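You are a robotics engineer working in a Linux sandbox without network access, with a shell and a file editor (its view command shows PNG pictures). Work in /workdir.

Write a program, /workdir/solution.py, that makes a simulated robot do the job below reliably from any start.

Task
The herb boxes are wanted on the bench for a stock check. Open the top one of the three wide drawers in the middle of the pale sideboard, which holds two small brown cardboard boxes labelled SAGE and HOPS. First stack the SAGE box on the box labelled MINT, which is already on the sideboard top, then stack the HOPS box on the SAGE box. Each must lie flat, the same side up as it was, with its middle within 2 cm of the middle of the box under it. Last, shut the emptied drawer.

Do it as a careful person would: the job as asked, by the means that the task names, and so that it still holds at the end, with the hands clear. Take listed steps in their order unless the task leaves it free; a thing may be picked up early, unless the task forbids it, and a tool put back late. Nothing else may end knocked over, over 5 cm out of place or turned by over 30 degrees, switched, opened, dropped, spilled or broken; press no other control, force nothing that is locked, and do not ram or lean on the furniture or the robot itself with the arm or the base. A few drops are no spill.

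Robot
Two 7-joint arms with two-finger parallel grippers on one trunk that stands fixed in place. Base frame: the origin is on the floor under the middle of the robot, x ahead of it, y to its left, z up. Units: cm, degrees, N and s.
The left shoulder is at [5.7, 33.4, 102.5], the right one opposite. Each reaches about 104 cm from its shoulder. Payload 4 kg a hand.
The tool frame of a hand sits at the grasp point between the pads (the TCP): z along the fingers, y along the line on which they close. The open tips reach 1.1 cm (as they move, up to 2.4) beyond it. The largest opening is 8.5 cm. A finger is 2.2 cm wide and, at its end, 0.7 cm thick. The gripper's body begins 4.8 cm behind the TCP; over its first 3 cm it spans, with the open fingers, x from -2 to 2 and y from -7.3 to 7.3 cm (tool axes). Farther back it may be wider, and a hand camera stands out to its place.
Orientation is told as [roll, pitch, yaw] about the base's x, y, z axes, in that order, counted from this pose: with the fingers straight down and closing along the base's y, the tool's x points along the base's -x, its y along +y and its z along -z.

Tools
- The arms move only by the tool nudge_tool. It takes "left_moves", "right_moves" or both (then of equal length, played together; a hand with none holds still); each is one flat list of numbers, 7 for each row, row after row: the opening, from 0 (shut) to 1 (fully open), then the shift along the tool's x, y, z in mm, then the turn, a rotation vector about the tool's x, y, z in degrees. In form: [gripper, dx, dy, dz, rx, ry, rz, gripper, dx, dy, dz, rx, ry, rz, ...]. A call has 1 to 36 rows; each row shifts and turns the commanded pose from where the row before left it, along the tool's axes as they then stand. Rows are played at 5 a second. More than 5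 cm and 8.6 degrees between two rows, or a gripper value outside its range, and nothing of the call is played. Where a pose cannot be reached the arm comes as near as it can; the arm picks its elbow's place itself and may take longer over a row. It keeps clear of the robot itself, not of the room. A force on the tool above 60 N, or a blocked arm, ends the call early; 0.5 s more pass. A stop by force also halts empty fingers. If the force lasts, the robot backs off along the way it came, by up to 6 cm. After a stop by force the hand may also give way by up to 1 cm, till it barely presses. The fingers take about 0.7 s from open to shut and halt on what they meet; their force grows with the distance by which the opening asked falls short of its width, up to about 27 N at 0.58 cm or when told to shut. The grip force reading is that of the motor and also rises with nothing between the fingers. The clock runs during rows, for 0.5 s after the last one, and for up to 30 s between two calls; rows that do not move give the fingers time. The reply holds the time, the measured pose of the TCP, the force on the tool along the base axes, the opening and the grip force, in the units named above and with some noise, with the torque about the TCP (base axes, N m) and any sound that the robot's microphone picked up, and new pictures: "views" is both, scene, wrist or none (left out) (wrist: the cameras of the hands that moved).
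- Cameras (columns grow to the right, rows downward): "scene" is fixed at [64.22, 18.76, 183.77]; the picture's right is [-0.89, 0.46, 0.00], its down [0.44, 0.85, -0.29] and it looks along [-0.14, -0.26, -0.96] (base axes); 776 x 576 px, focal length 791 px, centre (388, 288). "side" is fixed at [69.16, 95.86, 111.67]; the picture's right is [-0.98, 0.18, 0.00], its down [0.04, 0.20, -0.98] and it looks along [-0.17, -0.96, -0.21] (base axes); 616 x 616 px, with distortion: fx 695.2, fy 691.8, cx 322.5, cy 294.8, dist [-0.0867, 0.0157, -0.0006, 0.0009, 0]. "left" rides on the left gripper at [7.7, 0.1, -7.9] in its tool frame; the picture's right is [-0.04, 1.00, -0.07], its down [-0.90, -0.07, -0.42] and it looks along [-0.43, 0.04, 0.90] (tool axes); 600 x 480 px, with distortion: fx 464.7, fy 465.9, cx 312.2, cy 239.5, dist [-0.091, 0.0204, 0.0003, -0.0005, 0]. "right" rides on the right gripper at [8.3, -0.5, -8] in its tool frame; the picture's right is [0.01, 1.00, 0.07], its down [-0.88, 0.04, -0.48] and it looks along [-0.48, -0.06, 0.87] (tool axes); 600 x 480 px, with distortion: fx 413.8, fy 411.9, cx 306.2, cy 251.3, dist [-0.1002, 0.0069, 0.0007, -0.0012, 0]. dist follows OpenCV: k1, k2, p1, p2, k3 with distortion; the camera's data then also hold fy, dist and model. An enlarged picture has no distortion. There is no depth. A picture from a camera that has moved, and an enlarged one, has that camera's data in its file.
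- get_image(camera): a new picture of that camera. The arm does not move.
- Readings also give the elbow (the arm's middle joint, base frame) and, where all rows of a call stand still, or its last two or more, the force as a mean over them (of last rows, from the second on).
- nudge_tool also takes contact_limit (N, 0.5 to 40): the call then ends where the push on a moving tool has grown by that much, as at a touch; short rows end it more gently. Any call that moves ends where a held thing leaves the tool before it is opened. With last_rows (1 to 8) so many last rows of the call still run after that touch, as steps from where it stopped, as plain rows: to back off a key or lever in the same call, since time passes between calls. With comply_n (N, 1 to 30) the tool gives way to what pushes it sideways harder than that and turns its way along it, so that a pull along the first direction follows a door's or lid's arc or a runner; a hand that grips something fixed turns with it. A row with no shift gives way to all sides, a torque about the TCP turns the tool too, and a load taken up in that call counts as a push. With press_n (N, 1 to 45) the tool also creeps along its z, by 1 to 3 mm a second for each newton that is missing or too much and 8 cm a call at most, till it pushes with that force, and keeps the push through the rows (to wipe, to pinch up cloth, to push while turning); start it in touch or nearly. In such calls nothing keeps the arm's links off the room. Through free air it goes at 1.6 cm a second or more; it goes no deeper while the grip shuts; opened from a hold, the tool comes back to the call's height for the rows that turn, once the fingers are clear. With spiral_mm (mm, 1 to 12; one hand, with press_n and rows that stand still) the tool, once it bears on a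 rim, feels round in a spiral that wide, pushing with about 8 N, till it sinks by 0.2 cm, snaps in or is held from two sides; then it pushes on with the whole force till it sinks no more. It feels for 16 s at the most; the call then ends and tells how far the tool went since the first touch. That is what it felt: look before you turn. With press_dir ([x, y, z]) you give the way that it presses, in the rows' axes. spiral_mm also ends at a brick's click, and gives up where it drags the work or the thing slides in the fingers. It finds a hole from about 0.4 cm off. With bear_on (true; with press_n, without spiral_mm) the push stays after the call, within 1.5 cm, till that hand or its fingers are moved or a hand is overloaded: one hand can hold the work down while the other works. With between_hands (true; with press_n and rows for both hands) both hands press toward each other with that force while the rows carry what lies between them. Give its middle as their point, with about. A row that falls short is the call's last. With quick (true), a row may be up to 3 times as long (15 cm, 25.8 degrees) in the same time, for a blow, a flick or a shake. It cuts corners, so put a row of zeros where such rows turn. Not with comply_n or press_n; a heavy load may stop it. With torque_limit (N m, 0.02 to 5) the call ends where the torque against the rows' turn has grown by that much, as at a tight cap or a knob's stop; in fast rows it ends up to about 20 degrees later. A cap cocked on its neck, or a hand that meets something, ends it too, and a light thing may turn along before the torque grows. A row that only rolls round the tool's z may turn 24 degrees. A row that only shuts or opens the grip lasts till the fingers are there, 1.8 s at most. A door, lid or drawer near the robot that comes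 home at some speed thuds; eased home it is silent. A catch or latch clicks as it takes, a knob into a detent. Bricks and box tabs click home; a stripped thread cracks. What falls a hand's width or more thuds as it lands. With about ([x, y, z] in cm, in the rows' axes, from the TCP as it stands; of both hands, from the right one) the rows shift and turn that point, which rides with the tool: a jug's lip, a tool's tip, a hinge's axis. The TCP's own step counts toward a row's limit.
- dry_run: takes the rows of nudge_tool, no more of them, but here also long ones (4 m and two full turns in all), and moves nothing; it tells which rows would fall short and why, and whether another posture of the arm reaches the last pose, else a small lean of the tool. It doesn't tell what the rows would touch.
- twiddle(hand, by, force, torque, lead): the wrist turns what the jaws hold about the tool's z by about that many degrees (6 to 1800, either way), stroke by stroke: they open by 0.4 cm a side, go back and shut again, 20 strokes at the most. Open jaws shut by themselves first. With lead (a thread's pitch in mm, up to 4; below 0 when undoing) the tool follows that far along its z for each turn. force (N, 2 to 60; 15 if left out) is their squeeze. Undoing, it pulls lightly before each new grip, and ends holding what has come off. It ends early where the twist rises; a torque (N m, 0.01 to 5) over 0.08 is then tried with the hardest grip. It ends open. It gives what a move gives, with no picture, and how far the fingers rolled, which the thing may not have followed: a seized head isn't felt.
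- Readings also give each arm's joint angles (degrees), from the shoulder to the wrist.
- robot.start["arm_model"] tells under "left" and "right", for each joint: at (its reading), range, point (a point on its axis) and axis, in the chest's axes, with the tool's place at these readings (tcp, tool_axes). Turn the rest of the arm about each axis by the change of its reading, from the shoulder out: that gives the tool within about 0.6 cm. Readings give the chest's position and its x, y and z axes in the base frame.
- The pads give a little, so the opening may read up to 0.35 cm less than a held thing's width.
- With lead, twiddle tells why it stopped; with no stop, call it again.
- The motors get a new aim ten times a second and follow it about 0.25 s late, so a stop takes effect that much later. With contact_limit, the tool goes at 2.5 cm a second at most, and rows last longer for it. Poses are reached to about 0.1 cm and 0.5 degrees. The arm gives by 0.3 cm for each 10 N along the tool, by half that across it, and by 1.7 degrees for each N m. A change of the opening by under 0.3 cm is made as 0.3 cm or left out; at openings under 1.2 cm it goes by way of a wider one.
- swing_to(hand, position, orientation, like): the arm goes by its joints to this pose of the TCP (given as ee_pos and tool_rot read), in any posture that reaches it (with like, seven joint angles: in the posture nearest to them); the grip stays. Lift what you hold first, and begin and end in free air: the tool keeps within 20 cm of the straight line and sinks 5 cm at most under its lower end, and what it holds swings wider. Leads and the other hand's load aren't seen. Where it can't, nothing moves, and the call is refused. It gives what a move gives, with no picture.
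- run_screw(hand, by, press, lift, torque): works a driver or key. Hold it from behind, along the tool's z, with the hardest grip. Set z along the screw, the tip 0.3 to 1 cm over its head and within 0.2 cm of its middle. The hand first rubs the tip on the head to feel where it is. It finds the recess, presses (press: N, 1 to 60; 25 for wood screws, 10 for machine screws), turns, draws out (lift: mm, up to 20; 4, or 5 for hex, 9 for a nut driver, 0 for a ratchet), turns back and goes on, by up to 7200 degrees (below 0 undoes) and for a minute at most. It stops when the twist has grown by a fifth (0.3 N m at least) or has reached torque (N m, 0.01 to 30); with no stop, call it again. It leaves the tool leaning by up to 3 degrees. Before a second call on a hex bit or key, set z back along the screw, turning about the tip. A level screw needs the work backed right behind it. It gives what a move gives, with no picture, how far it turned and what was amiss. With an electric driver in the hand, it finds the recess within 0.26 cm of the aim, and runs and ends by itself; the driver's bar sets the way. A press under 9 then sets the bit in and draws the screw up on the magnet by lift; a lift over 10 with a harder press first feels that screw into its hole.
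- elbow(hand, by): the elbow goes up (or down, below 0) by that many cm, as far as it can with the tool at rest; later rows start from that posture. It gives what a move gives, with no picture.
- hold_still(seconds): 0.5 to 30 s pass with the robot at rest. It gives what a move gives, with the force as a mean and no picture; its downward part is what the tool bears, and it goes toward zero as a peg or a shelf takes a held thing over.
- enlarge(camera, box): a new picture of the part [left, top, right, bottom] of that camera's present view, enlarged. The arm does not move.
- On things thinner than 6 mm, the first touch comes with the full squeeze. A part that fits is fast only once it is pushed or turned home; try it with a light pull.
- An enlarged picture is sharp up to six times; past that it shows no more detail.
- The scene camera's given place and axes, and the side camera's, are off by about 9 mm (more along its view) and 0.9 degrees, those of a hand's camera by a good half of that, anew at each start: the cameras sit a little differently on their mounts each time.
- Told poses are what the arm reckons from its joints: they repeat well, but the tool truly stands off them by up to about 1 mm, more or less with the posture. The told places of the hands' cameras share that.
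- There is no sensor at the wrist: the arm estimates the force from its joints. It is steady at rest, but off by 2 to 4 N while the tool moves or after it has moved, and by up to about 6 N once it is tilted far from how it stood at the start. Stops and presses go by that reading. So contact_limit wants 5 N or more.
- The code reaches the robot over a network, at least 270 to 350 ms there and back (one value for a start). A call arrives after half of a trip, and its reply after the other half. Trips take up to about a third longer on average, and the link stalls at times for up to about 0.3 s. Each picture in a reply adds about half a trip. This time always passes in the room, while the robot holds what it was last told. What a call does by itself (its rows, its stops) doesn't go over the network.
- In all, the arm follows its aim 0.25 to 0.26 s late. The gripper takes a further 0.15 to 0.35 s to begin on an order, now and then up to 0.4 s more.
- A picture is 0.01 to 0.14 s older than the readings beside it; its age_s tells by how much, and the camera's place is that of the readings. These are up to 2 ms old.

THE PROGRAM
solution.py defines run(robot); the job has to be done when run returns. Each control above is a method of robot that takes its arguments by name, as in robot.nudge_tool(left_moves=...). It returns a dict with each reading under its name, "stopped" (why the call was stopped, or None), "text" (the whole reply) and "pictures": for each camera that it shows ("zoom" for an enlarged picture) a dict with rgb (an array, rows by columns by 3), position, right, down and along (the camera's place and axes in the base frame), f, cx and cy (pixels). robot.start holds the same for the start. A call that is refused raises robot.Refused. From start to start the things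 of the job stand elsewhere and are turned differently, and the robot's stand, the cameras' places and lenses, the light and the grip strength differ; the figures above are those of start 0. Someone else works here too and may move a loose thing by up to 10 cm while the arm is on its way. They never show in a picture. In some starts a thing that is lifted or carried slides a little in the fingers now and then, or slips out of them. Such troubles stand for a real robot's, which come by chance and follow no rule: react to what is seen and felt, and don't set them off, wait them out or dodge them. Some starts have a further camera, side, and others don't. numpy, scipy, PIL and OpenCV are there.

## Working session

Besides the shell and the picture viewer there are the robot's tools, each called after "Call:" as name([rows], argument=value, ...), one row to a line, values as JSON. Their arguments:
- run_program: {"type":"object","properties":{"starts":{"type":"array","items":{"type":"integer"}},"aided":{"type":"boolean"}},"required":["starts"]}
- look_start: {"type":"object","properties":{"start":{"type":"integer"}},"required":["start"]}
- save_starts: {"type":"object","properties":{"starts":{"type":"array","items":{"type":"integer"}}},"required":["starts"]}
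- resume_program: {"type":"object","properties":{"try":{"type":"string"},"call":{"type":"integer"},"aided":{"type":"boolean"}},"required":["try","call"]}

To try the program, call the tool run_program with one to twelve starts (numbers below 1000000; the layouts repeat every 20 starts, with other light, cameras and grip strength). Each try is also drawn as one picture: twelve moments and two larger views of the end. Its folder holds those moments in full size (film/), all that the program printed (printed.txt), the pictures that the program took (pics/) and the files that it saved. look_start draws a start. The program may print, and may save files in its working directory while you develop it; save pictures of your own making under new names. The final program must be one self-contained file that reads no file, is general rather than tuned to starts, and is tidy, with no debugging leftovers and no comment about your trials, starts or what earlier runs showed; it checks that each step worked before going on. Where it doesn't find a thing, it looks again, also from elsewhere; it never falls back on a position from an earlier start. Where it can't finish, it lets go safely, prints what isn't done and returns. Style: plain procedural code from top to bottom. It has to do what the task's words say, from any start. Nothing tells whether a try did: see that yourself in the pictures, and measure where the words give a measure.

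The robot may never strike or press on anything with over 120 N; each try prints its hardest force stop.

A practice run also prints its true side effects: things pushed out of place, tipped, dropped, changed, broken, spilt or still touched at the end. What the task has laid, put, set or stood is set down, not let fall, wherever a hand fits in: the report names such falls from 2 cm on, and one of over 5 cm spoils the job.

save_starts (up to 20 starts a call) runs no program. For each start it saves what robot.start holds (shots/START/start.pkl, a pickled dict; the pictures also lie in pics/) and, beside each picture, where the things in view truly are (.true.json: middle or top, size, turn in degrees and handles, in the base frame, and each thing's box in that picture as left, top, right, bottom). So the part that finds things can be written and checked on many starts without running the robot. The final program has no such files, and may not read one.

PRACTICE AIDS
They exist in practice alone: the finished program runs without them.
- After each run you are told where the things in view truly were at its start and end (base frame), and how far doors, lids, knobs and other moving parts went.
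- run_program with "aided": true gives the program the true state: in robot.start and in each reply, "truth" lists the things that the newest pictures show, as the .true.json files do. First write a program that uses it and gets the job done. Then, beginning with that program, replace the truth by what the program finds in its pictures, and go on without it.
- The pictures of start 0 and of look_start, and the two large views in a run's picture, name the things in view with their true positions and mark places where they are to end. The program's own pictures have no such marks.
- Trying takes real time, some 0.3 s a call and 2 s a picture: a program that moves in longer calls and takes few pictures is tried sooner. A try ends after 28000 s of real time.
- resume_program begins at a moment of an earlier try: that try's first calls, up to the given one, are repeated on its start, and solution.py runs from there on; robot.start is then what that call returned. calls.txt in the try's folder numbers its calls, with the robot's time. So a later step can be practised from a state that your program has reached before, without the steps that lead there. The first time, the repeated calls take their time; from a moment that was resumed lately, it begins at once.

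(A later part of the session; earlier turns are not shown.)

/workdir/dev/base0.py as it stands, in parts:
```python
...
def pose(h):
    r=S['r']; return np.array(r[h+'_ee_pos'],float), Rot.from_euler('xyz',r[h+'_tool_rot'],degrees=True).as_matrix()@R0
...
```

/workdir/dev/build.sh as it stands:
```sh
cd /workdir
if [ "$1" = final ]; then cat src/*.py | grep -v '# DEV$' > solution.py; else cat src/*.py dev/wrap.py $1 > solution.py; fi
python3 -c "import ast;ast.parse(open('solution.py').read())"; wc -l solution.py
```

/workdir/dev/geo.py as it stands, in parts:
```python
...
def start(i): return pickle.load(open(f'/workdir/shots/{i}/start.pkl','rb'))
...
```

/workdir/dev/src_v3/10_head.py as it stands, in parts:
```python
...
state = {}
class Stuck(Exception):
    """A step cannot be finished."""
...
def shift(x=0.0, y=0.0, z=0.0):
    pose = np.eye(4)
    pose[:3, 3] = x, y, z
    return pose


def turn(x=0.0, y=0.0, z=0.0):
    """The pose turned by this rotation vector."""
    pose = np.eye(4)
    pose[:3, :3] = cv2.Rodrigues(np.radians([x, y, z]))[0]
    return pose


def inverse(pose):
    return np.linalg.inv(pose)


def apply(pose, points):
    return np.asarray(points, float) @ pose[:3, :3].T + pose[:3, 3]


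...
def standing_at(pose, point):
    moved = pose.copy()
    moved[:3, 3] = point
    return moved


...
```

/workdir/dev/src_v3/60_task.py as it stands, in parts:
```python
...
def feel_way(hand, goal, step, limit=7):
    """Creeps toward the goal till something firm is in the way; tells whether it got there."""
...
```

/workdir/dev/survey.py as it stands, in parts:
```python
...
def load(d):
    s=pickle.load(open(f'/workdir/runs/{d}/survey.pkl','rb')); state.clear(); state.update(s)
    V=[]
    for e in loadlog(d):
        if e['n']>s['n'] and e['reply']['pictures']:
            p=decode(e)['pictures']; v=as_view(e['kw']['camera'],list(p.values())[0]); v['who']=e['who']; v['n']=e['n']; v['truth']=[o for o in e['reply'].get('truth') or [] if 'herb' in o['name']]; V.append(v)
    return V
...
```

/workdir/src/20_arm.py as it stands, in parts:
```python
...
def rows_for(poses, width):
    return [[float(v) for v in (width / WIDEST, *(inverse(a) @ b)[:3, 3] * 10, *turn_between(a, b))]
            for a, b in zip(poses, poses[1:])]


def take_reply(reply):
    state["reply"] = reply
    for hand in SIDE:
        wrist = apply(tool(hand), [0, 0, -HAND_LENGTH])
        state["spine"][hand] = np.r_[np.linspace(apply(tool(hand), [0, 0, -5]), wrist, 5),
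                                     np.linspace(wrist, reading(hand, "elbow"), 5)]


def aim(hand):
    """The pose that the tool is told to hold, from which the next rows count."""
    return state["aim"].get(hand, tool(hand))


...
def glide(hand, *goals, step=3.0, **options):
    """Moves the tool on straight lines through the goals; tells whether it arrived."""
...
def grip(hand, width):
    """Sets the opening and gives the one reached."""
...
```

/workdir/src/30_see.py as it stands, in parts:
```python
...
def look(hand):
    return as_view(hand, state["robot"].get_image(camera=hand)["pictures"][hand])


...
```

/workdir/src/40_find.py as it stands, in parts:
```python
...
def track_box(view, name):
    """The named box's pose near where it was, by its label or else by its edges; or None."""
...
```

```bash
cd /workdir && cat > dev/grips.py <<'E'
import sys,glob,os,pickle; sys.path.insert(0,'/workdir/dev')
import numpy as np
out={}
for d in sorted(glob.glob('/workdir/runs/'+(sys.argv[1] if len(sys.argv)>1 else '*'))):
    if not os.path.exists(d+'/log.pkl'): continue
    L=pickle.load(open(d+'/log.pkl','rb')); seqs=[]; cur=None
    for i,e in enumerate(L):
        h='left' if 'left_moves' in e['kw'] else 'right' if 'right_moves' in e['kw'] else None
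        r=e['reply']
        if h and ('grip_gently' in e['who'] or e['who'].endswith('take_hold>grip')):
            if cur is None: cur=[]; seqs.append(cur)
            cur.append((round(e['kw'][h+'_moves'][0]*8.5,2),r[h+'_grip_width'],r[h+'_grasp_force']))
        else: cur=None
        if 'crack' in str(r.get('heard')) and seqs: seqs[-1].append('CRACK')
    out[os.path.basename(d)]=seqs
    if seqs: print(os.path.basename(d).replace('start',''),' | '.join(' '.join(x if x=='CRACK' else f'{x[0]}/{x[1]}/{x[2]}' for x in s if x=='CRACK' or x[2]>0.45) for s in seqs[:6]))
pickle.dump(out,open('/tmp/grips.pkl','wb'))
E
python3 dev/grips.py
```

```text
007_0 5.0/5.32/11.7 | 5.0/5.32/11.0
007_1 5.8/5.85/1.3 5.0/5.62/19.2 | 5.8/5.97/4.0 5.0/5.77/27.6
007_10 7.0/7.36/8.6 | 7.0/7.32/10.3 | 5.0/5.36/10.1
007_11 7.0/7.32/9.5 | 7.0/7.32/9.3 | 5.0/5.37/10.3 | 5.0/5.37/10.3 | 5.0/5.37/10.2
007_2 5.0/5.37/10.9 | 7.0/7.31/9.1
007_3 5.0/5.37/8.1 | 7.0/7.33/7.8
007_5 5.0/5.48/15.9 | 7.0/7.33/9.2
007_6 5.0/5.36/7.9 | 7.0/7.32/7.7
007_9 5.0/5.36/11.8 | 7.0/7.28/11.3
010_18 5.16/5.4/5.7 5.04/5.35/6.7 | 5.16/5.4/5.3 5.04/5.35/6.7 | 5.44/5.48/1.1 5.12/5.35/6.8 4.99/5.35/9.4 | 5.44/5.48/0.5 5.12/5.4/6.5
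011_13 7.15/7.36/5.8 7.0/7.28/10.5 | 5.16/5.35/7.8 4.99/5.33/11.8 | 5.16/5.4/7.9 5.04/5.35/12.5
011_14 7.43/7.49/1.0 7.13/7.37/5.8 7.01/7.33/8.2 | 5.15/5.36/6.0 5.0/5.32/9.2
011_15 5.16/5.39/6.3 5.03/5.37/7.4 | 5.45/5.52/0.6 5.16/5.39/3.8 5.03/5.37/7.3
011_16 7.16/7.36/5.2 7.0/7.36/6.4 | 5.44/5.52/1.0 5.16/5.4/3.8 5.04/5.36/7.5
011_17 5.16/5.39/5.4 5.03/5.37/7.5 | 5.16/5.39/4.2 5.03/5.37/7.6
011_19 7.13/7.35/6.0 6.99/7.32/8.0 | 7.16/7.35/6.3 6.99/7.32/7.9
011_27 5.16/5.41/6.2 | 5.16/5.41/6.2
011_28 5.16/5.36/6.9 5.0/5.36/8.6 | 5.44/5.52/0.5 5.16/5.4/6.0 5.04/5.36/8.1
011_29 5.15/5.45/4.0 | 5.15/5.39/4.9 5.03/5.39/5.7
011_32 7.16/7.36/7.7 7.0/7.32/11.4 | 5.16/5.4/7.6 5.04/5.36/11.2 | 5.16/5.4/7.4 5.04/5.36/11.2
012_12 7.16/7.36/5.6 7.0/7.36/7.3 | 5.43/5.47/0.7 5.11/5.36/8.7
013_40 5.16/5.36/9.1 5.0/5.32/14.4
014_40 5.16/5.4/7.3 5.07/5.32/11.9 | 5.16/5.4/6.9 5.07/5.36/12.1 | 5.16/5.4/8.5 | 5.44/5.47/1.4 5.14/5.36/9.0
015_41 5.15/5.4/5.9 5.07/5.4/6.8 | 5.15/5.4/6.0 5.07/5.4/6.7 | 5.15/5.4/6.0 5.07/5.4/6.3 | 5.15/5.4/5.2 5.07/5.4/6.9 | 5.15/5.4/6.5 5.07/5.4/7.8
015_43 5.16/5.4/7.1 5.07/5.4/9.0 | 5.16/5.4/6.5 5.07/5.4/9.1 | 5.16/5.4/6.5 5.07/5.36/8.1 | 7.16/7.4/4.8 7.07/7.36/7.7
015_48 5.16/5.4/4.9 5.07/5.36/6.4 | 5.44/5.48/0.8 5.12/5.4/6.5 5.07/5.36/6.4 | 5.16/5.4/5.4 5.07/5.4/6.4 | 5.16/5.4/4.9 5.07/5.4/6.2 | 5.44/5.48/1.3 5.15/5.4/4.3 | 5.16/5.4/4.8 5.07/5.36/6.2
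015_49 5.15/5.36/7.4 5.03/5.33/12.2 | 5.15/5.36/10.3 | 5.15/5.36/7.5 5.03/5.33/11.8 | 5.15/5.36/8.5
015_54 7.16/7.35/6.9 7.02/7.32/9.2
015_56 7.16/7.41/3.4 7.08/7.31/7.2 | 5.16/5.41/6.9 5.08/5.36/9.6 | 5.16/5.41/6.7 5.08/5.36/9.4
016_42 5.45/5.53/0.6 5.17/5.39/7.8 5.06/5.35/9.1 | 3.91/3.95/1.9 3.62/3.92/6.8 | 5.17/5.39/5.7 5.06/5.35/8.7 | 5.17/5.39/6.6 5.06/5.35/8.6 | 3.63/3.92/7.8 3.59/3.88/9.9 | 7.17/7.38/4.4 7.05/7.35/7.4
016_45 5.16/5.4/7.7 5.07/5.36/9.9 | 5.16/5.36/8.9 | 5.44/5.48/0.9 5.12/5.36/9.4 | 5.16/5.36/9.1 | 7.16/7.36/7.4 7.03/7.32/9.5 | 7.16/7.36/7.3 7.03/7.32/9.9
016_46 5.16/5.4/6.5 5.07/5.37/10.6 | 7.17/7.35/6.5 7.02/7.32/10.5 | 7.17/7.35/6.5 7.02/7.32/10.3 | 5.16/5.4/6.4 5.07/5.37/10.4 | 5.16/5.4/7.1 5.07/5.37/9.8 | 7.11/7.35/7.2 7.02/7.32/8.8
016_50 7.12/7.31/7.4 6.98/7.28/11.3 | 5.44/5.48/1.8 5.15/5.39/7.1 | 5.44/5.51/0.5 5.15/5.37/9.2 | 7.44/7.51/0.8 6.83/7.25/17.0 | 5.15/5.37/8.7 | 5.15/5.39/7.6 5.06/5.37/10.2
016_51 7.17/7.37/5.1 7.04/7.33/6.7 | 5.18/5.38/5.7 5.05/5.34/7.6 | 5.18/5.38/5.9 5.05/5.38/8.4 | 3.66/3.94/6.2 3.61/3.94/7.2 | 7.17/7.41/4.8 7.08/7.37/6.7 | 7.17/7.37/6.0 7.04/7.37/7.2
016_57 5.16/5.36/7.1 5.03/5.31/12.8 | 5.16/5.36/9.3
017_57 5.16/5.36/9.0
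018_57 5.43/5.52/0.7 5.16/5.36/9.0 | 5.43/5.47/1.9 5.14/5.36/9.7 | 3.93/3.97/1.8 3.64/3.87/11.2 | 5.16/5.36/9.6 | 5.43/5.52/1.0 5.16/5.36/8.7 | 5.16/5.36/7.0 5.03/5.31/13.2
021_112 7.16/7.24/13.6 CRACK | 6.88/6.95/1.6 6.62/6.88/6.2 | 5.43/5.47/1.4 5.14/5.36/6.9 | 5.17/5.32/14.1 | CRACK 4.81/5.0/8.4
021_114 7.16/7.32/8.4 | 5.16/5.36/8.7
021_117 5.15/5.4/5.9 5.07/5.36/10.1 | 5.15/5.4/7.4 5.07/5.36/10.0 | 5.15/5.4/8.3
021_118 5.15/5.4/6.6 5.07/5.37/9.5 | 5.15/5.4/6.6 5.07/5.37/9.2 | 5.15/5.4/7.8 5.07/5.4/7.3 | 5.15/5.4/5.3 5.07/5.37/8.3
```

```bash
cd /workdir && python3 - <<'E'
import pickle,numpy as np
L={e['n']:e for e in pickle.load(open('runs/021_start112/log.pkl','rb'))}
print(L[45]['reply']['text'][:1500]); print(L[114]['reply']['stopped']); 
for n in (43,44,45,46,57,58,59,60,61,62,80,81,82,83,84,96,97,98,99,100,112,113,114,115,116):
    e=L[n]; r=e['reply']; print(n,round(e['kw']['right_moves'][0]*8.5,3),len(e['kw']['right_moves'])//7,round(r['clock']-L[n-1]['reply']['clock'],2),r['right_grip_width'],r['right_grasp_force'],r['right_force'],r['right_moment'],r.get('heard'))
print([ (n,e['reply'].get('heard')) for n,e in L.items() if e['reply'].get('heard')])
G=pickle.load(open('/tmp/grips.pkl','rb'))
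print(G['016_start50'][3])
# all readings that are off the start's force line
for d,S in G.items():
    P=np.array([x for s in S for x in s if x!='CRACK' and x[2]>3])
    if len(P)<1: continue
    k=P[:,2]/(P[:,1]-P[:,0]); print(d[:3],d[9:],len(P),'k',np.round([k.min(),np.median(k),k.max()]),'Fmax',P[:,2].max(),end=' ;; ')
E
sed -n 40,70p runs/020_start114/calls.txt | tr '\n' ';'
```

```text
clock: 125.0
left_ee_pos: [52.8, 35.43, 117.77]
left_tool_rot: [0.2, 68.0, 130.8]
left_force: [0.8, 1.8, -1.9]
left_mean force: [0.7, 1.7, -1.89]
left_moment: [-0.17, -0.04, -0.13]
left_grip_width: 8.51
left_grasp_force: 0.0
left_joint angles: [-42.1, 12.6, -1.4, 104.4, -69.9, 80.2, 115.1]
left_elbow: [12.38, 39.51, 143.61]
right_ee_pos: [55.55, 7.35, 65.47]
right_tool_rot: [-0.2, 30.0, -118.4]
right_force: [-0.8, -1.7, 5.2]
right_mean force: [-0.59, -1.3, 2.95]
right_moment: [-0.23, 0.3, 0.2]
right_grip_width: 7.24
right_grasp_force: 13.6
right_joint angles: [19.1, 66.4, -21.1, 92.8, -28.0, -2.5, 66.2]
right_elbow: [42.5, -20.9, 119.51]
right joints allow a turn about the tool's z of: [340.0, -230.0]
chest position: [0.0, -0.01, 102.45]
chest axes: [[1.0, 0.0, 0.0], [0.0, 1.0, 0.0], [0.0, 0.0, 1.0]]
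head pan, tilt: [-16.8, 49.6]
stopped in row 2 (right hand): the held thing left the tool; the commanded pose is now the measured one
43 7.8 2 1.6 7.85 0.1 [-0.3, -1.1, 2.0] [-0.17, 0.05, 0.14] None
44 7.49 2 1.8 7.52 0.0 [-0.4, -1.0, 1.9] [-0.18, 0.05, 0.15] None
45 7.16 2 1.2 7.24 13.6 [-0.8, -1.7, 5.2] [-0.23, 0.3, 0.2] None
46 8.5 2 1.7 8.51 0.1 [-0.5, -0.7, 1.2] [-0.04, 0.0, 0.07] crack
57 7.8 2 1.6 7.85 0.1 [-1.7, -0.4, 2.6] [-0.24, -0.08, -0.09] None
58 7.49 2 1.2 7.52 0.0 [-1.7, -0.4, 2.7] [-0.24, -0.08, -0.09] None
59 7.16 2 1.2 7.24 0.0 [-1.6, -0.4, 2.7] [-0.23, -0.08, -0.1] None
60 6.88 2 1.7 6.95 1.6 [-1.5, -0.3, 2.8] [-0.32, -0.15, -0.14] None
61 7.3 2 1.8 7.35 0.2 [-1.6, -0.3, 2.5] [-0.29, -0.13, -0.13] None
62 6.62 2 1.6 6.88 6.2 [-1.6, 0.0, 3.0] [-0.26, -0.16, -0.15] None
80 5.8 2 1.6 5.79 0.1 [0.9, -0.4, 0.6] [0.24, 0.13, 0.13] None
81 5.43 2 1.3 5.47 1.4 [1.0, -0.4, 0.8] [0.24, 0.11, 0.08] None
82 5.82 2 1.7 5.83 0.1 [1.0, -0.4, 0.7] [0.25, 0.15, 0.08] None
83 5.14 2 1.4 5.36 6.9 [1.2, 0.0, 1.1] [0.23, 0.13, 0.04] None
84 5.14 7 1.9 5.17 0.1 [1.2, -1.8, -0.6] [0.3, -0.04, 0.14] None
96 5.8 2 1.8 5.83 0.0 [-0.2, -0.8, 0.8] [0.2, 0.05, 0.25] None
97 5.47 2 1.2 5.53 0.2 [-0.3, -0.7, 0.8] [0.2, 0.05, 0.26] None
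98 5.17 2 1.7 5.32 14.1 [-0.9, -0.6, 2.4] [0.14, 0.05, 0.23] None
99 5.17 7 2.2 5.4 0.1 [2.1, -1.3, -1.4] [0.18, 0.02, 0.06] None
100 5.17 13 2.4 5.17 0.0 [0.1, -0.7, -0.1] [0.24, -0.08, 0.24] thud
112 5.8 2 1.5 5.83 0.1 [0.4, 0.0, 1.0] [0.21, 0.08, 0.09] None
113 5.47 2 1.3 5.53 0.0 [0.5, 0.0, 1.0] [0.22, 0.09, 0.09] None
114 5.17 2 2.3 5.43 0.0 [-0.2, -0.3, 0.6] [0.16, -0.03, 0.15] crack
115 5.07 2 1.2 5.17 0.4 [-0.2, 0.1, 0.9] [0.14, -0.03, 0.11] None
116 4.81 2 1.3 5.0 8.4 [-0.3, 0.1, 1.4] [0.15, 0.02, 0.11] None
[(46, 'crack'), (100, 'thud'), (114, 'crack'), (135, 'click')]
[(7.8, 7.8, 0.0), (7.44, 7.51, 0.8), (7.15, 7.19, 0.1), (6.83, 7.25, 17.0)]
007 0 2 k [34. 35. 37.] Fmax 11.7 ;; 007 1 3 k [24. 31. 36.] Fmax 27.6 ;; 007 10 3 k [24. 28. 32.] Fmax 10.3 ;; 007 11 5 k [28. 28. 30.] Fmax 10.3 ;; 007 2 2 k [29. 29. 29.] Fmax 10.9 ;; 007 3 2 k [22. 23. 24.] Fmax 8.1 ;; 007 5 2 k [28. 31. 33.] Fmax 15.9 ;; 007 6 2 k [22. 23. 24.] Fmax 7.9 ;; 007 9 2 k [33. 37. 40.] Fmax 11.8 ;; 010 18 7 k [22. 23. 30.] Fmax 9.4 ;; 011 13 6 k [28. 36. 41.] Fmax 12.5 ;; 011 14 4 k [24. 27. 29.] Fmax 9.2 ;; 011 15 4 k [17. 22. 27.] Fmax 7.4 ;; 011 16 4 k [16. 21. 26.] Fmax 7.5 ;; 011 17 4 k [18. 22. 23.] Fmax 7.6 ;; 011 19 4 k [24. 26. 33.] Fmax 8.0 ;; 011 27 2 k [25. 25. 25.] Fmax 6.2 ;; 011 28 4 k [24. 25. 34.] Fmax 8.6 ;; 011 29 3 k [13. 16. 20.] Fmax 5.7 ;; 011 32 6 k [31. 35. 38.] Fmax 11.4 ;; 012 12 3 k [20. 28. 35.] Fmax 8.7 ;; 013 40 2 k [45. 45. 45.] Fmax 14.4 ;; 014 40 6 k [29. 38. 48.] Fmax 12.1 ;; 015 41 10 k [19. 22. 26.] Fmax 7.8 ;; 015 43 8 k [20. 27. 30.] Fmax 9.1 ;; 015 48 11 k [17. 20. 23.] Fmax 6.5 ;; 015 49 6 k [35. 40. 49.] Fmax 12.2 ;; 015 54 2 k [31. 33. 36.] Fmax 9.2 ;; 015 56 6 k [14. 29. 34.] Fmax 9.6 ;; 016 42 19 k [21. 30. 35.] Fmax 9.9 ;; 016 45 12 k [32. 34.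 45.] Fmax 9.9 ;; 016 46 14 k [25. 33. 41.] Fmax 10.6 ;; 016 50 13 k [30. 38. 56.] Fmax 17.0 ;; 016 51 24 k [20. 25. 43.] Fmax 9.1 ;; 016 57 3 k [35. 46. 46.] Fmax 12.8 ;; 017 57 1 k [45. 45. 45.] Fmax 9.0 ;; 018 57 7 k [35. 45. 49.] Fmax 13.2 ;; 021 112 5 k [ 24.  44. 170.] Fmax 14.1 ;; 021 114 2 k [43. 48. 52.] Fmax 8.7 ;; 021 117 5 k [24. 33. 35.] Fmax 10.1 ;; 021 118 8 k [21. 27. 32.] Fmax 9.5 ;; 40 122.6 s get_image;41 124.1 s nudge_tool;42 127.3 s nudge_tool;43 128.9 s nudge_tool;44 130.2 s nudge_tool;45 131.4 s nudge_tool;46 133.4 s nudge_tool;47 135.2 s nudge_tool;48 137.2 s nudge_tool;49 149.6 s swing_to;50 151.2 s nudge_tool;51 151.6 s get_image;52 154.4 s enlarge;53 167.8 s swing_to;54 171.4 s nudge_tool;55 171.8 s get_image;56 173.2 s nudge_tool;57 176.4 s nudge_tool;58 178.1 s nudge_tool;59 179.3 s nudge_tool;60 181.2 s nudge_tool;61 182.1 s nudge_tool;62 184.7 s nudge_tool;63 186.3 s nudge_tool;64 188.4 s nudge_tool;65 190.4 s nudge_tool;66 193.4 s nudge_tool;67 194.5 s nudge_tool;68 206.7 s swing_to;69 208.3 s nudge_tool;70 208.7 s get_image;
```

```bash
cd /workdir && cat > solution.py <<'E'
import numpy as np, pickle
def run(robot):
    log=[]; t=[0]
    def g(w,n=2):
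        r=robot.nudge_tool(right_moves=[w/8.5,0,0,0,0,0,0]*n); dt=r['clock']-t[0]; t[0]=r['clock']
        cur.append((round(w,2),r['right_grip_width'],r['right_grasp_force'],round(dt,1),bool(r['stopped']),r.get('heard'))); return r['right_grip_width'],r['right_grasp_force']
    def h():
        r=robot.hold_still(seconds=0.5); t[0]=r['clock']; cur.append((None,r['right_grip_width'],r['right_grasp_force'],0,False,r.get('heard')))
    cur=[]; log.append(('pre',cur)); g(5.8); g(0); h(); h(); g(6.5); o,f=g(4.8); h()
    W=o+0.13; print(cur,W)
    rng=np.random.default_rng(1)
    for i in range(150):
        p='ABCDE'[i%5]; cur=[]; log.append((p,cur))
        g(W+2.6)
        if p=='A': g(W+0.3); g(W-0.03); g(W-0.33)
        if p=='B': g(W+0.3); g(W-0.06); g(W-0.34)
        if p=='C': g(W+0.3); g(W-0.33)
        if p=='D': g(W-0.33)
        if p=='E': g(W+0.7); g(W-0.33)
        h()
    pickle.dump(log,open('g.pkl','wb'))
E
```

```text
(no output)
```

Call:
resume_program(try="021_start112", call=79)

```text
start 112: the program ran to its end; ended at 1245 s after 637 calls; force stops 0; side effects: herb sage broken; herb hops broken; the hand isn't clear of herb hops; picture: runs/022_start112/film.png
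truly, at the start (base frame, cm): top sideboard drawer middle [75.7, 0.2, 68.5], slid to 6.41 (shut 0.0, open 34.8); dried herb box middle [83.2, 8.1, 64.4], turned 152.0 degrees; dried herb box middle [77.9, 1.1, 88.8], turned -4.0 degrees; dried herb box middle [87.3, -7.9, 64.4], turned 135.0 degrees; left hot plate heat dial middle [72.8, -22.3, 91.1], turned to 210.0 degrees (shut 210.0, open 0.0)
truly, at the end (base frame, cm): top sideboard drawer middle [48.2, -0.2, 68.5], slid to 33.85 (shut 0.0, open 34.8); dried herb box middle [77.3, 0.4, 92.8], turned 146.0 degrees; dried herb box middle [77.9, 1.1, 88.8], turned -4.0 degrees; dried herb box middle [59.9, -8.5, 64.4], turned 135.0 degrees; left hot plate heat dial middle [72.8, -22.3, 91.1], turned to 210.0 degrees (shut 210.0, open 0.0); middle sideboard drawer middle [82.1, 0.3, 42.9], slid to 0.0 (shut 0.0, open 34.8); right sideboard door middle [68.6, -39.2, 46.3], turned to 0.0 degrees (shut 0.0, open 108.0)
truly, parts that move: top sideboard drawer slides from 0 (shut) to 348 (open) mm: 64.1 at the start, 64.1 to 338.5 on the way, 338.5 at the end; left hot plate heat dial turns from 210 (shut) to 0 (open) degrees: 210 at the start, 210 to 210 on the way, 210 at the end; corks drawer slides from 0 (shut) to 125 (open) mm: 0 at the start, 0 to 0 on the way, 0 at the end; vials drawer slides from 0 (shut) to 125 (open) mm: 0 at the start, 0 to 0 on the way, 0 at the end; caps drawer slides from 0 (shut) to 125 (open) mm: 0 at the start, 0 to 0 on the way, 0 at the end; droppers drawer slides from 0 (shut) to 125 (open) mm: 0 at the start, 0 to 0 on the way, 0 at the end; mint drawer slides from 0 (shut) to 125 (open) mm: 0 at the start, 0 to 0 on the way, 0 at the end; middle sideboard drawer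 slides from 0 (shut) to 348 (open) mm: 0 at the start, 0 to 0 on the way, 0 at the end
[(5.8, 5.79, 0.1, 241.2, False, None), (0, 4.12, 38.7, 2.1, False, 'crack'), (None, 4.05, 34.8, 0, False, None), (None, 4.05, 34.2, 0, False, None), (6.5, 6.52, 0.0, 2.1, False, None), (4.8, 4.85, 0.0, 1.6, False, None), (None, 4.85, 0.0, 0, False, None)] 4.9799999999999995
```

```bash
cd /workdir && cat > dev/gstat.py <<'E'
import pickle,sys,collections
L=pickle.load(open(f'/workdir/runs/{sys.argv[1]}/g.pkl','rb'))
for p in sorted({p for p,_ in L}-{'pre'}):
    S=[c for q,c in L if q==p]; print(p,len(S))
    for j in range(1,len(S[0])):
        X=[c[j] for c in S]; F=sorted(x[2] for x in X)
        print('  ',X[0][0],sorted(collections.Counter(x[1] for x in X).items()),'F',F[0],F[len(F)//2],F[-3:],'stops',sum(x[4] for x in X),[x[5] for x in X if x[5]])
E
python3 dev/gstat.py 022_start112
```

```text
A 30
   5.28 [(5.24, 2), (5.28, 16), (5.32, 12)] F 0.0 0.1 [0.2, 0.2, 0.2] stops 0 []
   4.95 [(4.92, 7), (4.96, 11), (5.0, 12)] F 0.0 0.1 [0.2, 0.2, 0.2] stops 0 []
   4.65 [(4.6, 4), (4.64, 6), (4.67, 16), (4.71, 4)] F 0.0 0.0 [0.1, 0.1, 0.1] stops 0 []
   None [(4.6, 4), (4.64, 6), (4.67, 16), (4.71, 4)] F 0.0 0.1 [0.1, 0.2, 0.2] stops 0 []
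B 30
   5.28 [(5.24, 3), (5.28, 16), (5.32, 11)] F 0.0 0.0 [0.1, 0.1, 0.1] stops 0 []
   4.92 [(4.88, 6), (4.92, 11), (4.96, 11), (5.0, 2)] F 0.0 0.1 [0.1, 0.1, 0.2] stops 0 []
   4.64 [(4.6, 15), (4.64, 5), (4.67, 10)] F 0.0 0.0 [0.1, 0.1, 0.1] stops 0 []
   None [(4.6, 15), (4.64, 5), (4.67, 10)] F 0.0 0.1 [0.1, 0.2, 0.2] stops 0 []
C 30
   5.28 [(5.24, 3), (5.28, 16), (5.32, 11)] F 0.0 0.0 [0.2, 0.2, 0.2] stops 0 []
   4.65 [(4.6, 3), (4.64, 6), (4.67, 16), (4.71, 5)] F 0.0 0.1 [0.1, 0.2, 0.2] stops 0 []
   None [(4.6, 3), (4.64, 6), (4.67, 16), (4.71, 5)] F 0.0 0.0 [0.1, 0.1, 0.1] stops 0 []
D 30
   4.65 [(4.6, 3), (4.64, 5), (4.67, 16), (4.71, 6)] F 0.0 0.1 [0.1, 0.1, 0.2] stops 0 []
   None [(4.6, 3), (4.64, 5), (4.67, 16), (4.71, 6)] F 0.0 0.0 [0.2, 0.2, 0.2] stops 0 []
E 30
   5.68 [(5.64, 3), (5.68, 16), (5.72, 11)] F 0.0 0.1 [0.1, 0.1, 0.1] stops 0 []
   4.65 [(4.6, 3), (4.64, 5), (4.67, 16), (4.71, 6)] F 0.0 0.1 [0.2, 0.2, 0.2] stops 0 []
   None [(4.6, 3), (4.64, 6), (4.67, 15), (4.71, 6)] F 0.0 0.0 [0.1, 0.1, 0.2] stops 0 []
```

```bash
cd /workdir && cat > solution.py <<'E'
import numpy as np, pickle
def run(robot):
    log=[]; t=[0]
    def g(w,n=2):
        r=robot.nudge_tool(right_moves=[w/8.5,0,0,0,0,0,0]*n); dt=r['clock']-t[0]; t[0]=r['clock']
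        cur.append((round(w-W,2),round(r['right_grip_width']-W,2),r['right_grasp_force'],round(dt,1),bool(r['stopped']),r.get('heard'))); return r['right_grip_width'],r['right_grasp_force']
    def h():
        r=robot.hold_still(seconds=0.5); t[0]=r['clock']; cur.append((None,round(r['right_grip_width']-W,2),r['right_grasp_force'],0,False,r.get('heard'))); return r['right_grasp_force']
    W=5.5
    for i in range(100):
        p='DECBA'[i//20]; cur=[]; log.append((p,cur))
        g(W+2.6)
        if p=='A': g(W+0.3); g(W-0.03); g(W-0.33)
        if p=='B': g(W+0.3); g(W-0.06); g(W-0.34)
        if p=='C': g(W+0.3); g(W-0.33)
        if p=='D': g(W-0.33)
        if p=='E': g(W+0.7); g(W-0.33)
        h(); f=h(); g(W+1)
        if any(x[5] for x in cur) or f<2 or max(x[2] for x in cur)>10:
            print(i,p,round(W,2),[x[:4]+tuple(y for y in x[4:] if y) for x in cur[1:]])
            cur=[]; log.append(('pre',cur))
            for w in np.arange(W-0.15,3,-0.1):
                g(W+1); o,f=g(w)
                if f>1.5: W=o+0.06; break
            else: break
    pickle.dump(log,open('g.pkl','wb'))
E
```

```text
(no output)
```

Call:
resume_program(try="021_start112", call=79)

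```text
start 112: the program ran to its end; ended at 1232 s after 640 calls; force stops 0; side effects: herb sage broken; herb hops broken; the hand isn't clear of herb hops; picture: runs/023_start112/film.png
truly, at the start (base frame, cm): top sideboard drawer middle [75.7, 0.2, 68.5], slid to 6.41 (shut 0.0, open 34.8); dried herb box middle [83.2, 8.1, 64.4], turned 152.0 degrees; dried herb box middle [77.9, 1.1, 88.8], turned -4.0 degrees; dried herb box middle [87.3, -7.9, 64.4], turned 135.0 degrees; left hot plate heat dial middle [72.8, -22.3, 91.1], turned to 210.0 degrees (shut 210.0, open 0.0)
truly, at the end (base frame, cm): top sideboard drawer middle [48.2, -0.2, 68.5], slid to 33.85 (shut 0.0, open 34.8); dried herb box middle [77.3, 0.4, 92.8], turned 146.0 degrees; dried herb box middle [77.9, 1.1, 88.8], turned -4.0 degrees; dried herb box middle [60.8, -9.4, 64.4], turned 135.0 degrees; left hot plate heat dial middle [72.8, -22.3, 91.1], turned to 210.0 degrees (shut 210.0, open 0.0); middle sideboard drawer middle [82.1, 0.3, 42.9], slid to 0.0 (shut 0.0, open 34.8); right sideboard door middle [68.6, -39.2, 46.3], turned to 0.0 degrees (shut 0.0, open 108.0)
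truly, parts that move: top sideboard drawer slides from 0 (shut) to 348 (open) mm: 64.1 at the start, 64.1 to 338.5 on the way, 338.5 at the end; left hot plate heat dial turns from 210 (shut) to 0 (open) degrees: 210 at the start, 210 to 210 on the way, 210 at the end; middle sideboard drawer slides from 0 (shut) to 348 (open) mm: 0 at the start, 0 to 0 on the way, 0 at the end; right sideboard door turns from 0 (shut) to 108 (open) degrees: 0 at the start, 0 to 0 on the way, 0 at the end
8 D 5.5 [(-0.33, -0.65, 22.5, 2.8, 'crack'), (None, -0.33, 0.2, 0), (None, -0.33, 0.0, 0), (1.0, 1.05, 0.0, 1.7)]
87 A 5.1 [(0.3, 0.33, 0.1, 1.7), (-0.03, 0.01, 0.0, 1.2), (-0.33, -0.14, 10.2, 1.2), (None, -0.1, 6.4, 0), (None, -0.1, 6.3, 0), (1.0, 1.06, 0.1, 1.6)]
93 A 5.1 [(0.3, 0.33, 0.1, 1.7), (-0.03, 0.01, 0.1, 1.8), (-0.33, -0.39, 27.4, 1.2), (None, -0.1, 0.0, 0), (None, -0.33, 1.6, 0), (1.0, 1.02, 0.0, 1.5)]
```

```bash
cd /workdir && python3 dev/gstat.py 023_start112
```

```text
A 20
   0.3 [(0.28, 3), (0.3, 4), (0.33, 10), (0.34, 3)] F 0.0 0.1 [0.1, 0.1, 0.2] stops 0 []
   -0.03 [(-0.06, 1), (-0.03, 3), (-0.02, 1), (0.01, 10), (0.02, 4), (0.05, 1)] F 0.0 0.1 [0.6, 0.6, 0.6] stops 0 []
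   -0.33 [(-0.39, 1), (-0.25, 1), (-0.19, 1), (-0.16, 4), (-0.14, 9), (-0.12, 1), (-0.1, 3)] F 3.3 7.3 [9.6, 10.2, 27.4] stops 0 []
   None [(-0.29, 1), (-0.25, 1), (-0.16, 5), (-0.14, 6), (-0.12, 1), (-0.1, 6)] F 0.0 6.5 [8.0, 8.2, 8.7] stops 0 []
   None [(-0.33, 1), (-0.25, 1), (-0.22, 1), (-0.16, 5), (-0.14, 6), (-0.12, 1), (-0.1, 5)] F 1.6 6.7 [7.5, 8.9, 9.2] stops 0 []
   1.0 [(0.98, 1), (1.0, 5), (1.02, 9), (1.04, 1), (1.06, 4)] F 0.0 0.0 [0.1, 0.1, 0.1] stops 0 []
B 20
   0.3 [(0.33, 20)] F 0.0 0.0 [0.1, 0.2, 0.2] stops 0 []
   -0.06 [(-0.03, 20)] F 0.4 1.3 [1.6, 1.6, 1.8] stops 0 []
   -0.34 [(-0.14, 14), (-0.1, 6)] F 6.7 7.1 [7.3, 7.4, 7.5] stops 0 []
   None [(-0.14, 14), (-0.1, 6)] F 6.7 7.3 [7.5, 7.7, 7.8] stops 0 []
   None [(-0.14, 13), (-0.1, 7)] F 6.8 7.2 [7.4, 7.4, 7.6] stops 0 []
   1.0 [(1.02, 20)] F 0.0 0.1 [0.1, 0.1, 0.2] stops 0 []
C 20
   0.3 [(0.3, 4), (0.33, 16)] F 0.0 0.1 [0.1, 0.1, 0.1] stops 0 []
   -0.33 [(-0.14, 10), (-0.1, 10)] F 5.2 6.7 [7.6, 7.7, 9.3] stops 0 []
   None [(-0.14, 10), (-0.1, 10)] F 5.3 7.0 [7.5, 7.6, 9.0] stops 0 []
   None [(-0.14, 10), (-0.1, 10)] F 5.7 6.7 [7.8, 7.9, 8.7] stops 0 []
   1.0 [(1.02, 10), (1.06, 10)] F 0.0 0.1 [0.1, 0.1, 0.2] stops 0 []
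D 20
   -0.33 [(-0.65, 1), (-0.14, 13), (-0.1, 6)] F 3.3 7.2 [8.0, 9.1, 22.5] stops 0 ['crack']
   None [(-0.33, 1), (-0.14, 12), (-0.1, 7)] F 0.2 6.9 [7.5, 8.8, 8.9] stops 0 []
   None [(-0.33, 1), (-0.14, 12), (-0.1, 7)] F 0.0 7.1 [7.6, 8.4, 8.9] stops 0 []
   1.0 [(0.98, 1), (1.02, 11), (1.05, 4), (1.06, 4)] F 0.0 0.1 [0.1, 0.2, 0.2] stops 0 []
E 20
   0.7 [(0.69, 2), (0.73, 18)] F 0.0 0.0 [0.1, 0.1, 0.2] stops 0 []
   -0.33 [(-0.14, 12), (-0.1, 8)] F 5.4 7.1 [7.7, 7.8, 8.5] stops 0 []
   None [(-0.14, 12), (-0.1, 8)] F 5.5 7.0 [7.6, 7.6, 7.7] stops 0 []
   None [(-0.14, 12), (-0.1, 8)] F 5.5 7.1 [7.8, 7.9, 8.0] stops 0 []
   1.0 [(1.02, 12), (1.06, 8)] F 0.0 0.0 [0.1, 0.1, 0.2] stops 0 []
```

```bash
cd /workdir && for r in 011_start13 021_start114 015_start49; do grep -E "take_hold>feel_way" runs/$r/log.txt | head -3 | sed -E 's/^([0-9]+) .* (left|right) .* w ([0-9.]*) .*/\1 \2 \3/' | tr '\n' ';'; echo; done
cat > dev/gexp.py <<'E'
import numpy as np, pickle
def run(robot):
    log=[]; t=[0]; hand=min(('left','right'),key=lambda h:robot.start[h+'_ee_pos'][2])
    def note(w,r):
        dt=r['clock']-t[0]; t[0]=r['clock']
        cur.append((w,round(r[hand+'_grip_width']-W,2),r[hand+'_grasp_force'],round(dt,1),bool(r['stopped']),r.get('heard'))); return r[hand+'_grip_width'],r[hand+'_grasp_force']
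    def rows(R): return note(round(R[-1][0]*8.5-W,2),robot.nudge_tool(**{hand+'_moves':[float(v) for v in sum(R,[])]}))
    def g(w,n=2): return rows([[min(w,8.5)/8.5,0,0,0,0,0,0]]*n)
    def h(): return note(None,robot.hold_still(seconds=0.5))[1]
    W=5.5 if robot.start[hand+'_grip_width']<8.3 else 7.5
    for i in range(N):
        p=PS[i%len(PS)]; cur=[]; log.append((p,cur))
        g(W+0.9)
        if p=='A': g(W+0.3); g(W-0.03); g(W-0.33)
        if p=='B': g(W+0.3); g(W-0.07); g(W-0.35)
        if p=='C': g(W+0.3); g(W-0.33)
        if p=='G': g(W+0.3); rows([[(W-0.33)/8.5,0,s,0,0,0,0] for s in (0.2,-0.2,-0.2,0.2)])
        if p=='H': g(W+0.3); g(W-0.33,1)
        if p=='L': g(W+0.3); g(W-0.22)
        f=h()
        if any(x[5] or x[4] for x in cur) or f<1.5 or max(x[2] for x in cur)>12:
            print(i,p,round(W,2),' '.join('/'.join(map(str,x[:4]+tuple(y for y in x[4:] if y))) for x in cur[2:]))
            cur=[]; log.append(('pre',cur))
            for w in np.arange(W-0.15,3,-0.1):
                g(W+1); o,f=g(w)
                if f>1.5: W=o+0.06; break
            else: break
    pickle.dump(log,open('g.pkl','wb'))
E
(echo "N=240; PS='ABCGHL'"; cat dev/gexp.py) > solution.py
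```

```text
48 left 8.52;72 left 8.11;92 left 8.11;
43 right 8.53;64 right 8.12;
43 left 8.14;61 left 8.14;105 left 6.84;
```

Call:
resume_program(try="011_start13", call=48)

```text
start 13: the program ran to its end; ended at 1105 s after 598 calls; force stops 0; side effects: herb sage broken; herb sage is still touched; picture: runs/024_start13/film.png
truly, at the start (base frame, cm): top sideboard drawer middle [76.6, 1.6, 67.7], slid to 6.79 (shut 0.0, open 34.8); dried herb box middle [75.2, 5.1, 88.0], turned 19.0 degrees; dried herb box middle [73.5, 3.7, 63.5], turned -43.0 degrees; left hot plate heat dial middle [75.2, -21.0, 90.3], turned to 210.0 degrees (shut 210.0, open 0.0)
truly, at the end (base frame, cm): top sideboard drawer middle [50.3, 0.0, 67.7], slid to 33.21 (shut 0.0, open 34.8); dried herb box middle [70.6, 8.5, 63.5], turned -94.0 degrees; dried herb box middle [75.2, 5.1, 88.0], turned 19.0 degrees; dried herb box middle [47.1, 2.1, 63.5], turned -43.0 degrees; middle sideboard drawer middle [83.4, 2.0, 42.1], slid to 0.0 (shut 0.0, open 34.8); right hot plate heat dial middle [76.5, -44.0, 90.3], turned to 210.0 degrees (shut 210.0, open 0.0); left hot plate heat dial middle [75.2, -21.0, 90.3], turned to 210.0 degrees (shut 210.0, open 0.0); left sideboard door middle [67.1, 40.4, 45.4], turned to 0.0 degrees (shut 0.0, open 108.0); hot plate middle [89.9, -31.7, 90.2], turned -87.0 degrees
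truly, parts that move: top sideboard drawer slides from 0 (shut) to 348 (open) mm: 67.9 at the start, 67.9 to 332.2 on the way, 332.1 at the end; left hot plate heat dial turns from 210 (shut) to 0 (open) degrees: 210 at the start, 210 to 210 on the way, 210 at the end; right hot plate heat dial turns from 210 (shut) to 0 (open) degrees: 210 at the start, 210 to 210 on the way, 210 at the end; middle sideboard drawer slides from 0 (shut) to 348 (open) mm: 0 at the start, 0 to 0 on the way, 0 at the end; left sideboard door turns from 0 (shut) to 108 (open) degrees: 0 at the start, 0 to 0 on the way, 0 at the end
0 A 5.5 -0.03/1.05/24.0/1.2 -0.33/1.05/24.6/1.2 None/1.03/24.2/1.4
1 B 6.46 -0.07/0.09/7.7/1.2 -0.35/0.02/15.1/1.7 None/0.02/15.2/1.3
7 B 6.59 -0.07/-0.16/21.7/1.6 -0.35/-0.06/11.1/2.0 None/-0.06/11.4/1.3
119 L 6.66 -0.22/0.18/0.1/1.8/True None/-0.18/0.1/1.3
```

```bash
cd /workdir; python3 dev/gstat.py 024_start13 | grep -v "^   0.3 " | sed -E 's/\[\(.*\)\] F/F/'
```

```text
A 20
   -0.03 F 0.0 0.6 [1.3, 1.8, 24.0] stops 0 []
   -0.33 F 7.1 7.5 [9.2, 9.9, 24.6] stops 0 []
   None F 7.0 7.6 [8.7, 9.2, 24.2] stops 0 []
B 20
   -0.07 F 0.7 1.3 [1.7, 7.7, 21.7] stops 0 []
   -0.35 F 7.1 7.8 [9.1, 11.1, 15.1] stops 0 []
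   None F 6.7 7.7 [9.4, 11.4, 15.2] stops 0 []
C 20
   -0.33 F 6.2 7.5 [9.1, 9.2, 10.6] stops 0 []
   None F 6.7 7.6 [8.6, 9.0, 10.4] stops 0 []
G 20
   -0.33 F 6.9 7.7 [8.3, 8.6, 10.7] stops 0 []
   None F 7.0 7.6 [8.3, 8.5, 11.3] stops 0 []
H 20
   -0.33 F 6.5 7.7 [8.1, 8.3, 9.2] stops 0 []
   None F 7.1 7.6 [8.1, 8.4, 9.3] stops 0 []
L 20
   -0.22 F 0.1 5.2 [5.6, 6.3, 7.7] stops 1 []
   None F 0.1 5.0 [5.7, 6.9, 8.4] stops 0 []
```

```bash
cd /workdir && grep -E "pull_knob" runs/021_start112/log.txt | head -6 | sed -E 's/^([0-9]+) ([a-z_>]*) .* (left|right) .* w ([0-9.]* [0-9.]*) .*/\1 \2 \3 \4/'
python3 - <<'E'
import pickle,collections
for d in '022_start112','023_start112','024_start13':
    L=pickle.load(open(f'/workdir/runs/{d}/g.pkl','rb'))
    for p in 'ABCD':
        S=[c for q,c in L if q==p]
        if S:
            j=max(i for i,x in enumerate(S[0]) if x[0] is not None and (x[0]<0 or d[:3]=='022'))
            print(d,p,sorted(collections.Counter(c[j][3] for c in S).items()))
E
cat > solution.py <<'E'
import numpy as np
def run(robot):
    t=[0]
    def note(w,r):
        dt=r['clock']-t[0]; t[0]=r['clock']; print(f"{w}/{r['right_grip_width']}/{r['right_grasp_force']}/{dt:.1f}",'STOP' if r['stopped'] else '',end=' ')
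    def g(w,n=1): note(w,robot.nudge_tool(right_moves=[w/8.5,0,0,0,0,0,0]*n))
    def h(): note('-',robot.hold_still(seconds=0.5))
    for w in 3.35,3.25,3.15,3.05,3.05,2.95,2.8:
        g(3.8); g(w); h(); h(); print()
E
```

```text
16 open_drawer>pull_knob>travel>swing right 8.51 0.0
17 open_drawer>pull_knob>glide right 8.51 0.1
18 open_drawer>pull_knob>feel_way>glide right 8.51 0.1
19 open_drawer>pull_knob>grip right 3.4 42.5
20 open_drawer>pull_knob>glide right 3.4 42.6
21 open_drawer>pull_knob>grip right 8.47 0.0
022_start112 A [(1.2, 9), (1.3, 3), (1.6, 1), (1.7, 10), (1.8, 6), (1.9, 1)]
022_start112 B [(1.1, 1), (1.2, 6), (1.3, 8), (1.7, 7), (1.8, 7), (1.9, 1)]
022_start112 C [(1.4, 7), (1.6, 20), (1.7, 3)]
022_start112 D [(1.6, 8), (1.7, 5), (1.8, 12), (1.9, 3), (2.0, 2)]
023_start112 A [(1.2, 7), (1.3, 4), (1.4, 1), (1.6, 4), (1.7, 1), (1.8, 3)]
023_start112 B [(1.3, 1), (1.4, 1), (1.5, 4), (1.6, 10), (1.7, 4)]
023_start112 C [(1.4, 2), (1.6, 12), (1.7, 1), (2.1, 3), (2.2, 1), (2.3, 1)]
023_start112 D [(1.6, 1), (1.7, 2), (1.8, 6), (1.9, 3), (2.0, 1), (2.2, 2), (2.3, 2), (2.4, 1), (2.5, 1), (2.8, 1)]
024_start13 A [(1.2, 1), (1.7, 1), (1.9, 3), (2.0, 3), (2.1, 8), (2.2, 4)]
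024_start13 B [(1.7, 1), (1.9, 4), (2.0, 2), (2.1, 8), (2.2, 4), (2.5, 1)]
024_start13 C [(1.4, 6), (1.5, 2), (1.6, 4), (1.7, 2), (1.9, 1), (2.1, 2), (2.3, 3)]
```

Call:
resume_program(try="021_start112", call=18)

```text
start 112: the program ran to its end; ended at 100 s after 28 calls; force stops 0; side effects: sideboard drawer2 is still touched; picture: runs/025_start112/film.png
truly, at the start (base frame, cm): top sideboard drawer middle [75.7, 0.2, 68.5], slid to 6.41 (shut 0.0, open 34.8); dried herb box middle [83.2, 8.1, 64.4], turned 152.0 degrees; dried herb box middle [77.9, 1.1, 88.8], turned -4.0 degrees; dried herb box middle [87.3, -7.9, 64.4], turned 135.0 degrees; left hot plate heat dial middle [72.8, -22.3, 91.1], turned to 210.0 degrees (shut 210.0, open 0.0)
truly, at the end (base frame, cm): top sideboard drawer middle [75.7, 0.2, 68.5], slid to 6.41 (shut 0.0, open 34.8); dried herb box middle [83.2, 8.1, 64.4], turned 152.0 degrees; dried herb box middle [77.9, 1.1, 88.8], turned -4.0 degrees; dried herb box middle [87.3, -7.9, 64.4], turned 135.0 degrees; middle sideboard drawer middle [82.1, 0.3, 42.9], slid to 0.0 (shut 0.0, open 34.8)
truly, parts that move: top sideboard drawer slides from 0 (shut) to 348 (open) mm: 64.1 at the start, 64.1 to 64.1 on the way, 64.1 at the end; left hot plate heat dial turns from 210 (shut) to 0 (open) degrees: 210 at the start, 210 to 210 on the way, 210 at the end; corks drawer slides from 0 (shut) to 125 (open) mm: 0 at the start, 0 to 0 on the way, 0 at the end; vials drawer slides from 0 (shut) to 125 (open) mm: 0 at the start, 0 to 0 on the way, 0 at the end; caps drawer slides from 0 (shut) to 125 (open) mm: 0 at the start, 0 to 0 on the way, 0 at the end; droppers drawer slides from 0 (shut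) to 125 (open) mm: 0 at the start, 0 to 0 on the way, 0 at the end; mint drawer slides from 0 (shut) to 125 (open) mm: 0 at the start, 0 to 0 on the way, 0 at the end; middle sideboard drawer slides from 0 (shut) to 348 (open) mm: 0 at the start, 0 to 0 on the way, 0 at the end
3.8/3.8/0.1/62.1  3.35/3.4/0.5/1.4  -/3.4/0.6/1.3  -/3.4/0.9/1.4  
3.8/3.8/0.0/1.4  3.25/3.4/16.1/1.6  -/3.4/16.9/1.4  -/3.4/16.9/1.3  
3.8/3.76/0.0/1.5  3.15/3.4/16.2/1.6  -/3.4/17.5/1.3  -/3.4/17.2/1.3  
3.8/3.76/0.0/1.8  3.05/3.4/16.7/1.1  -/3.4/17.0/1.3  -/3.4/16.7/1.4  
3.8/3.76/0.1/1.4  3.05/3.4/17.3/1.4  -/3.4/16.7/1.3  -/3.4/17.3/1.4  
3.8/3.76/0.1/1.4  2.95/3.4/21.2/1.4  -/3.4/21.1/1.4  -/3.4/20.9/1.3  
3.8/3.76/0.0/1.5  2.8/3.4/25.7/1.9  -/3.4/25.5/1.3  -/3.4/25.4/1.4
```

```bash
cd /workdir && cat > dev/gexp2.py <<'E'
PROT={'a':(0.3,-0.03,-0.33),'b':(0.3,-0.10,-0.40),'c':(0.3,-0.47),'d':(0.3,-0.15)}
BLOCKS=8
def take_hold(hand,name,plan):
    raw=state['robot'].r; rng=np.random.default_rng(5); W=plan['width']; log=[]; t=[0]; cur=[]
    def note(w,r):
        take_reply(r); dt=r['clock']-t[0]; t[0]=r['clock']
        if r['stopped']: state['aim'].pop(hand,None)
        cur.append((w,round(r[hand+'_grip_width']-W,2),r[hand+'_grasp_force'],round(dt,1),bool(r['stopped']),r.get('heard'))); return r[hand+'_grip_width'],r[hand+'_grasp_force']
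    def rows(R): state['width'][hand]=R[-1][0]*8.5; return note(round(R[-1][0]*8.5-W,2),raw.nudge_tool(**{hand+'_moves':[float(v) for v in sum(R,[])]}))
    def g(w): return rows([[min(w,8.5)/8.5,0,0,0,0,0,0]]*2)
    def h(): return rows([[state['width'][hand]/8.5,0,0,0,0,0,0]])[1]
    n=0
    try:
        for block in range(BLOCKS):
            seen=track_box(look(hand),name)
            if seen is None:
                if block==0: state['tried'].append(plan['pose']); return False
                break
            state['boxes'][name]=seen; pose=seen@inverse(plan['held'])
            glide(hand,pose@shift(z=-4.5),step=1); feel_way(hand,pose,0.4)
            for i in range(24):
                p=list(PROT)[n%len(PROT)]; n+=1; cur=[]; log.append((p,cur))
                for w in PROT[p]: g(W+w)
                f=h()
                goal=standing_at(turn(z=rng.uniform(-0.7,0.7))@pose,apply(pose,[0,rng.uniform(-.15,.15),0]))
                rows([[min(W+0.7,8.5)/8.5,0,0,0,0,0,0]]+rows_for([aim(hand),goal],min(W+0.7,8.5))); state['aim'][hand]=goal
                if any(x[5] or x[4] for x in cur) or (f<2 and PROT[p][-1]<-0.2) or abs(cur[-2][2]-cur[-3][2])>3.5:
                    print(n,p,round(W,2),' '.join('/'.join(map(str,x[1:3]+tuple(y for y in x[4:] if y))) for x in cur[1:]))
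                    log[-1]=(p,cur); cur=[]; log.append(('pre',cur))
                    for w in np.arange(W-0.15,W-1.5,-0.1):
                        g(W+0.5); o,f=g(w)
                        if f>1.5: W=o+0.06; break
                    else: raise Stuck('lost')
            grip(hand,plan['opening']); glide(hand,pose@shift(z=-6),step=1)
    finally:
        pickle.dump(log,open('g.pkl','wb'))
    raise Stuck(f'test over {n}')
def withdraw(hand): pass
E
bash dev/build.sh dev/gexp2.py
```

```text
1651 solution.py
```

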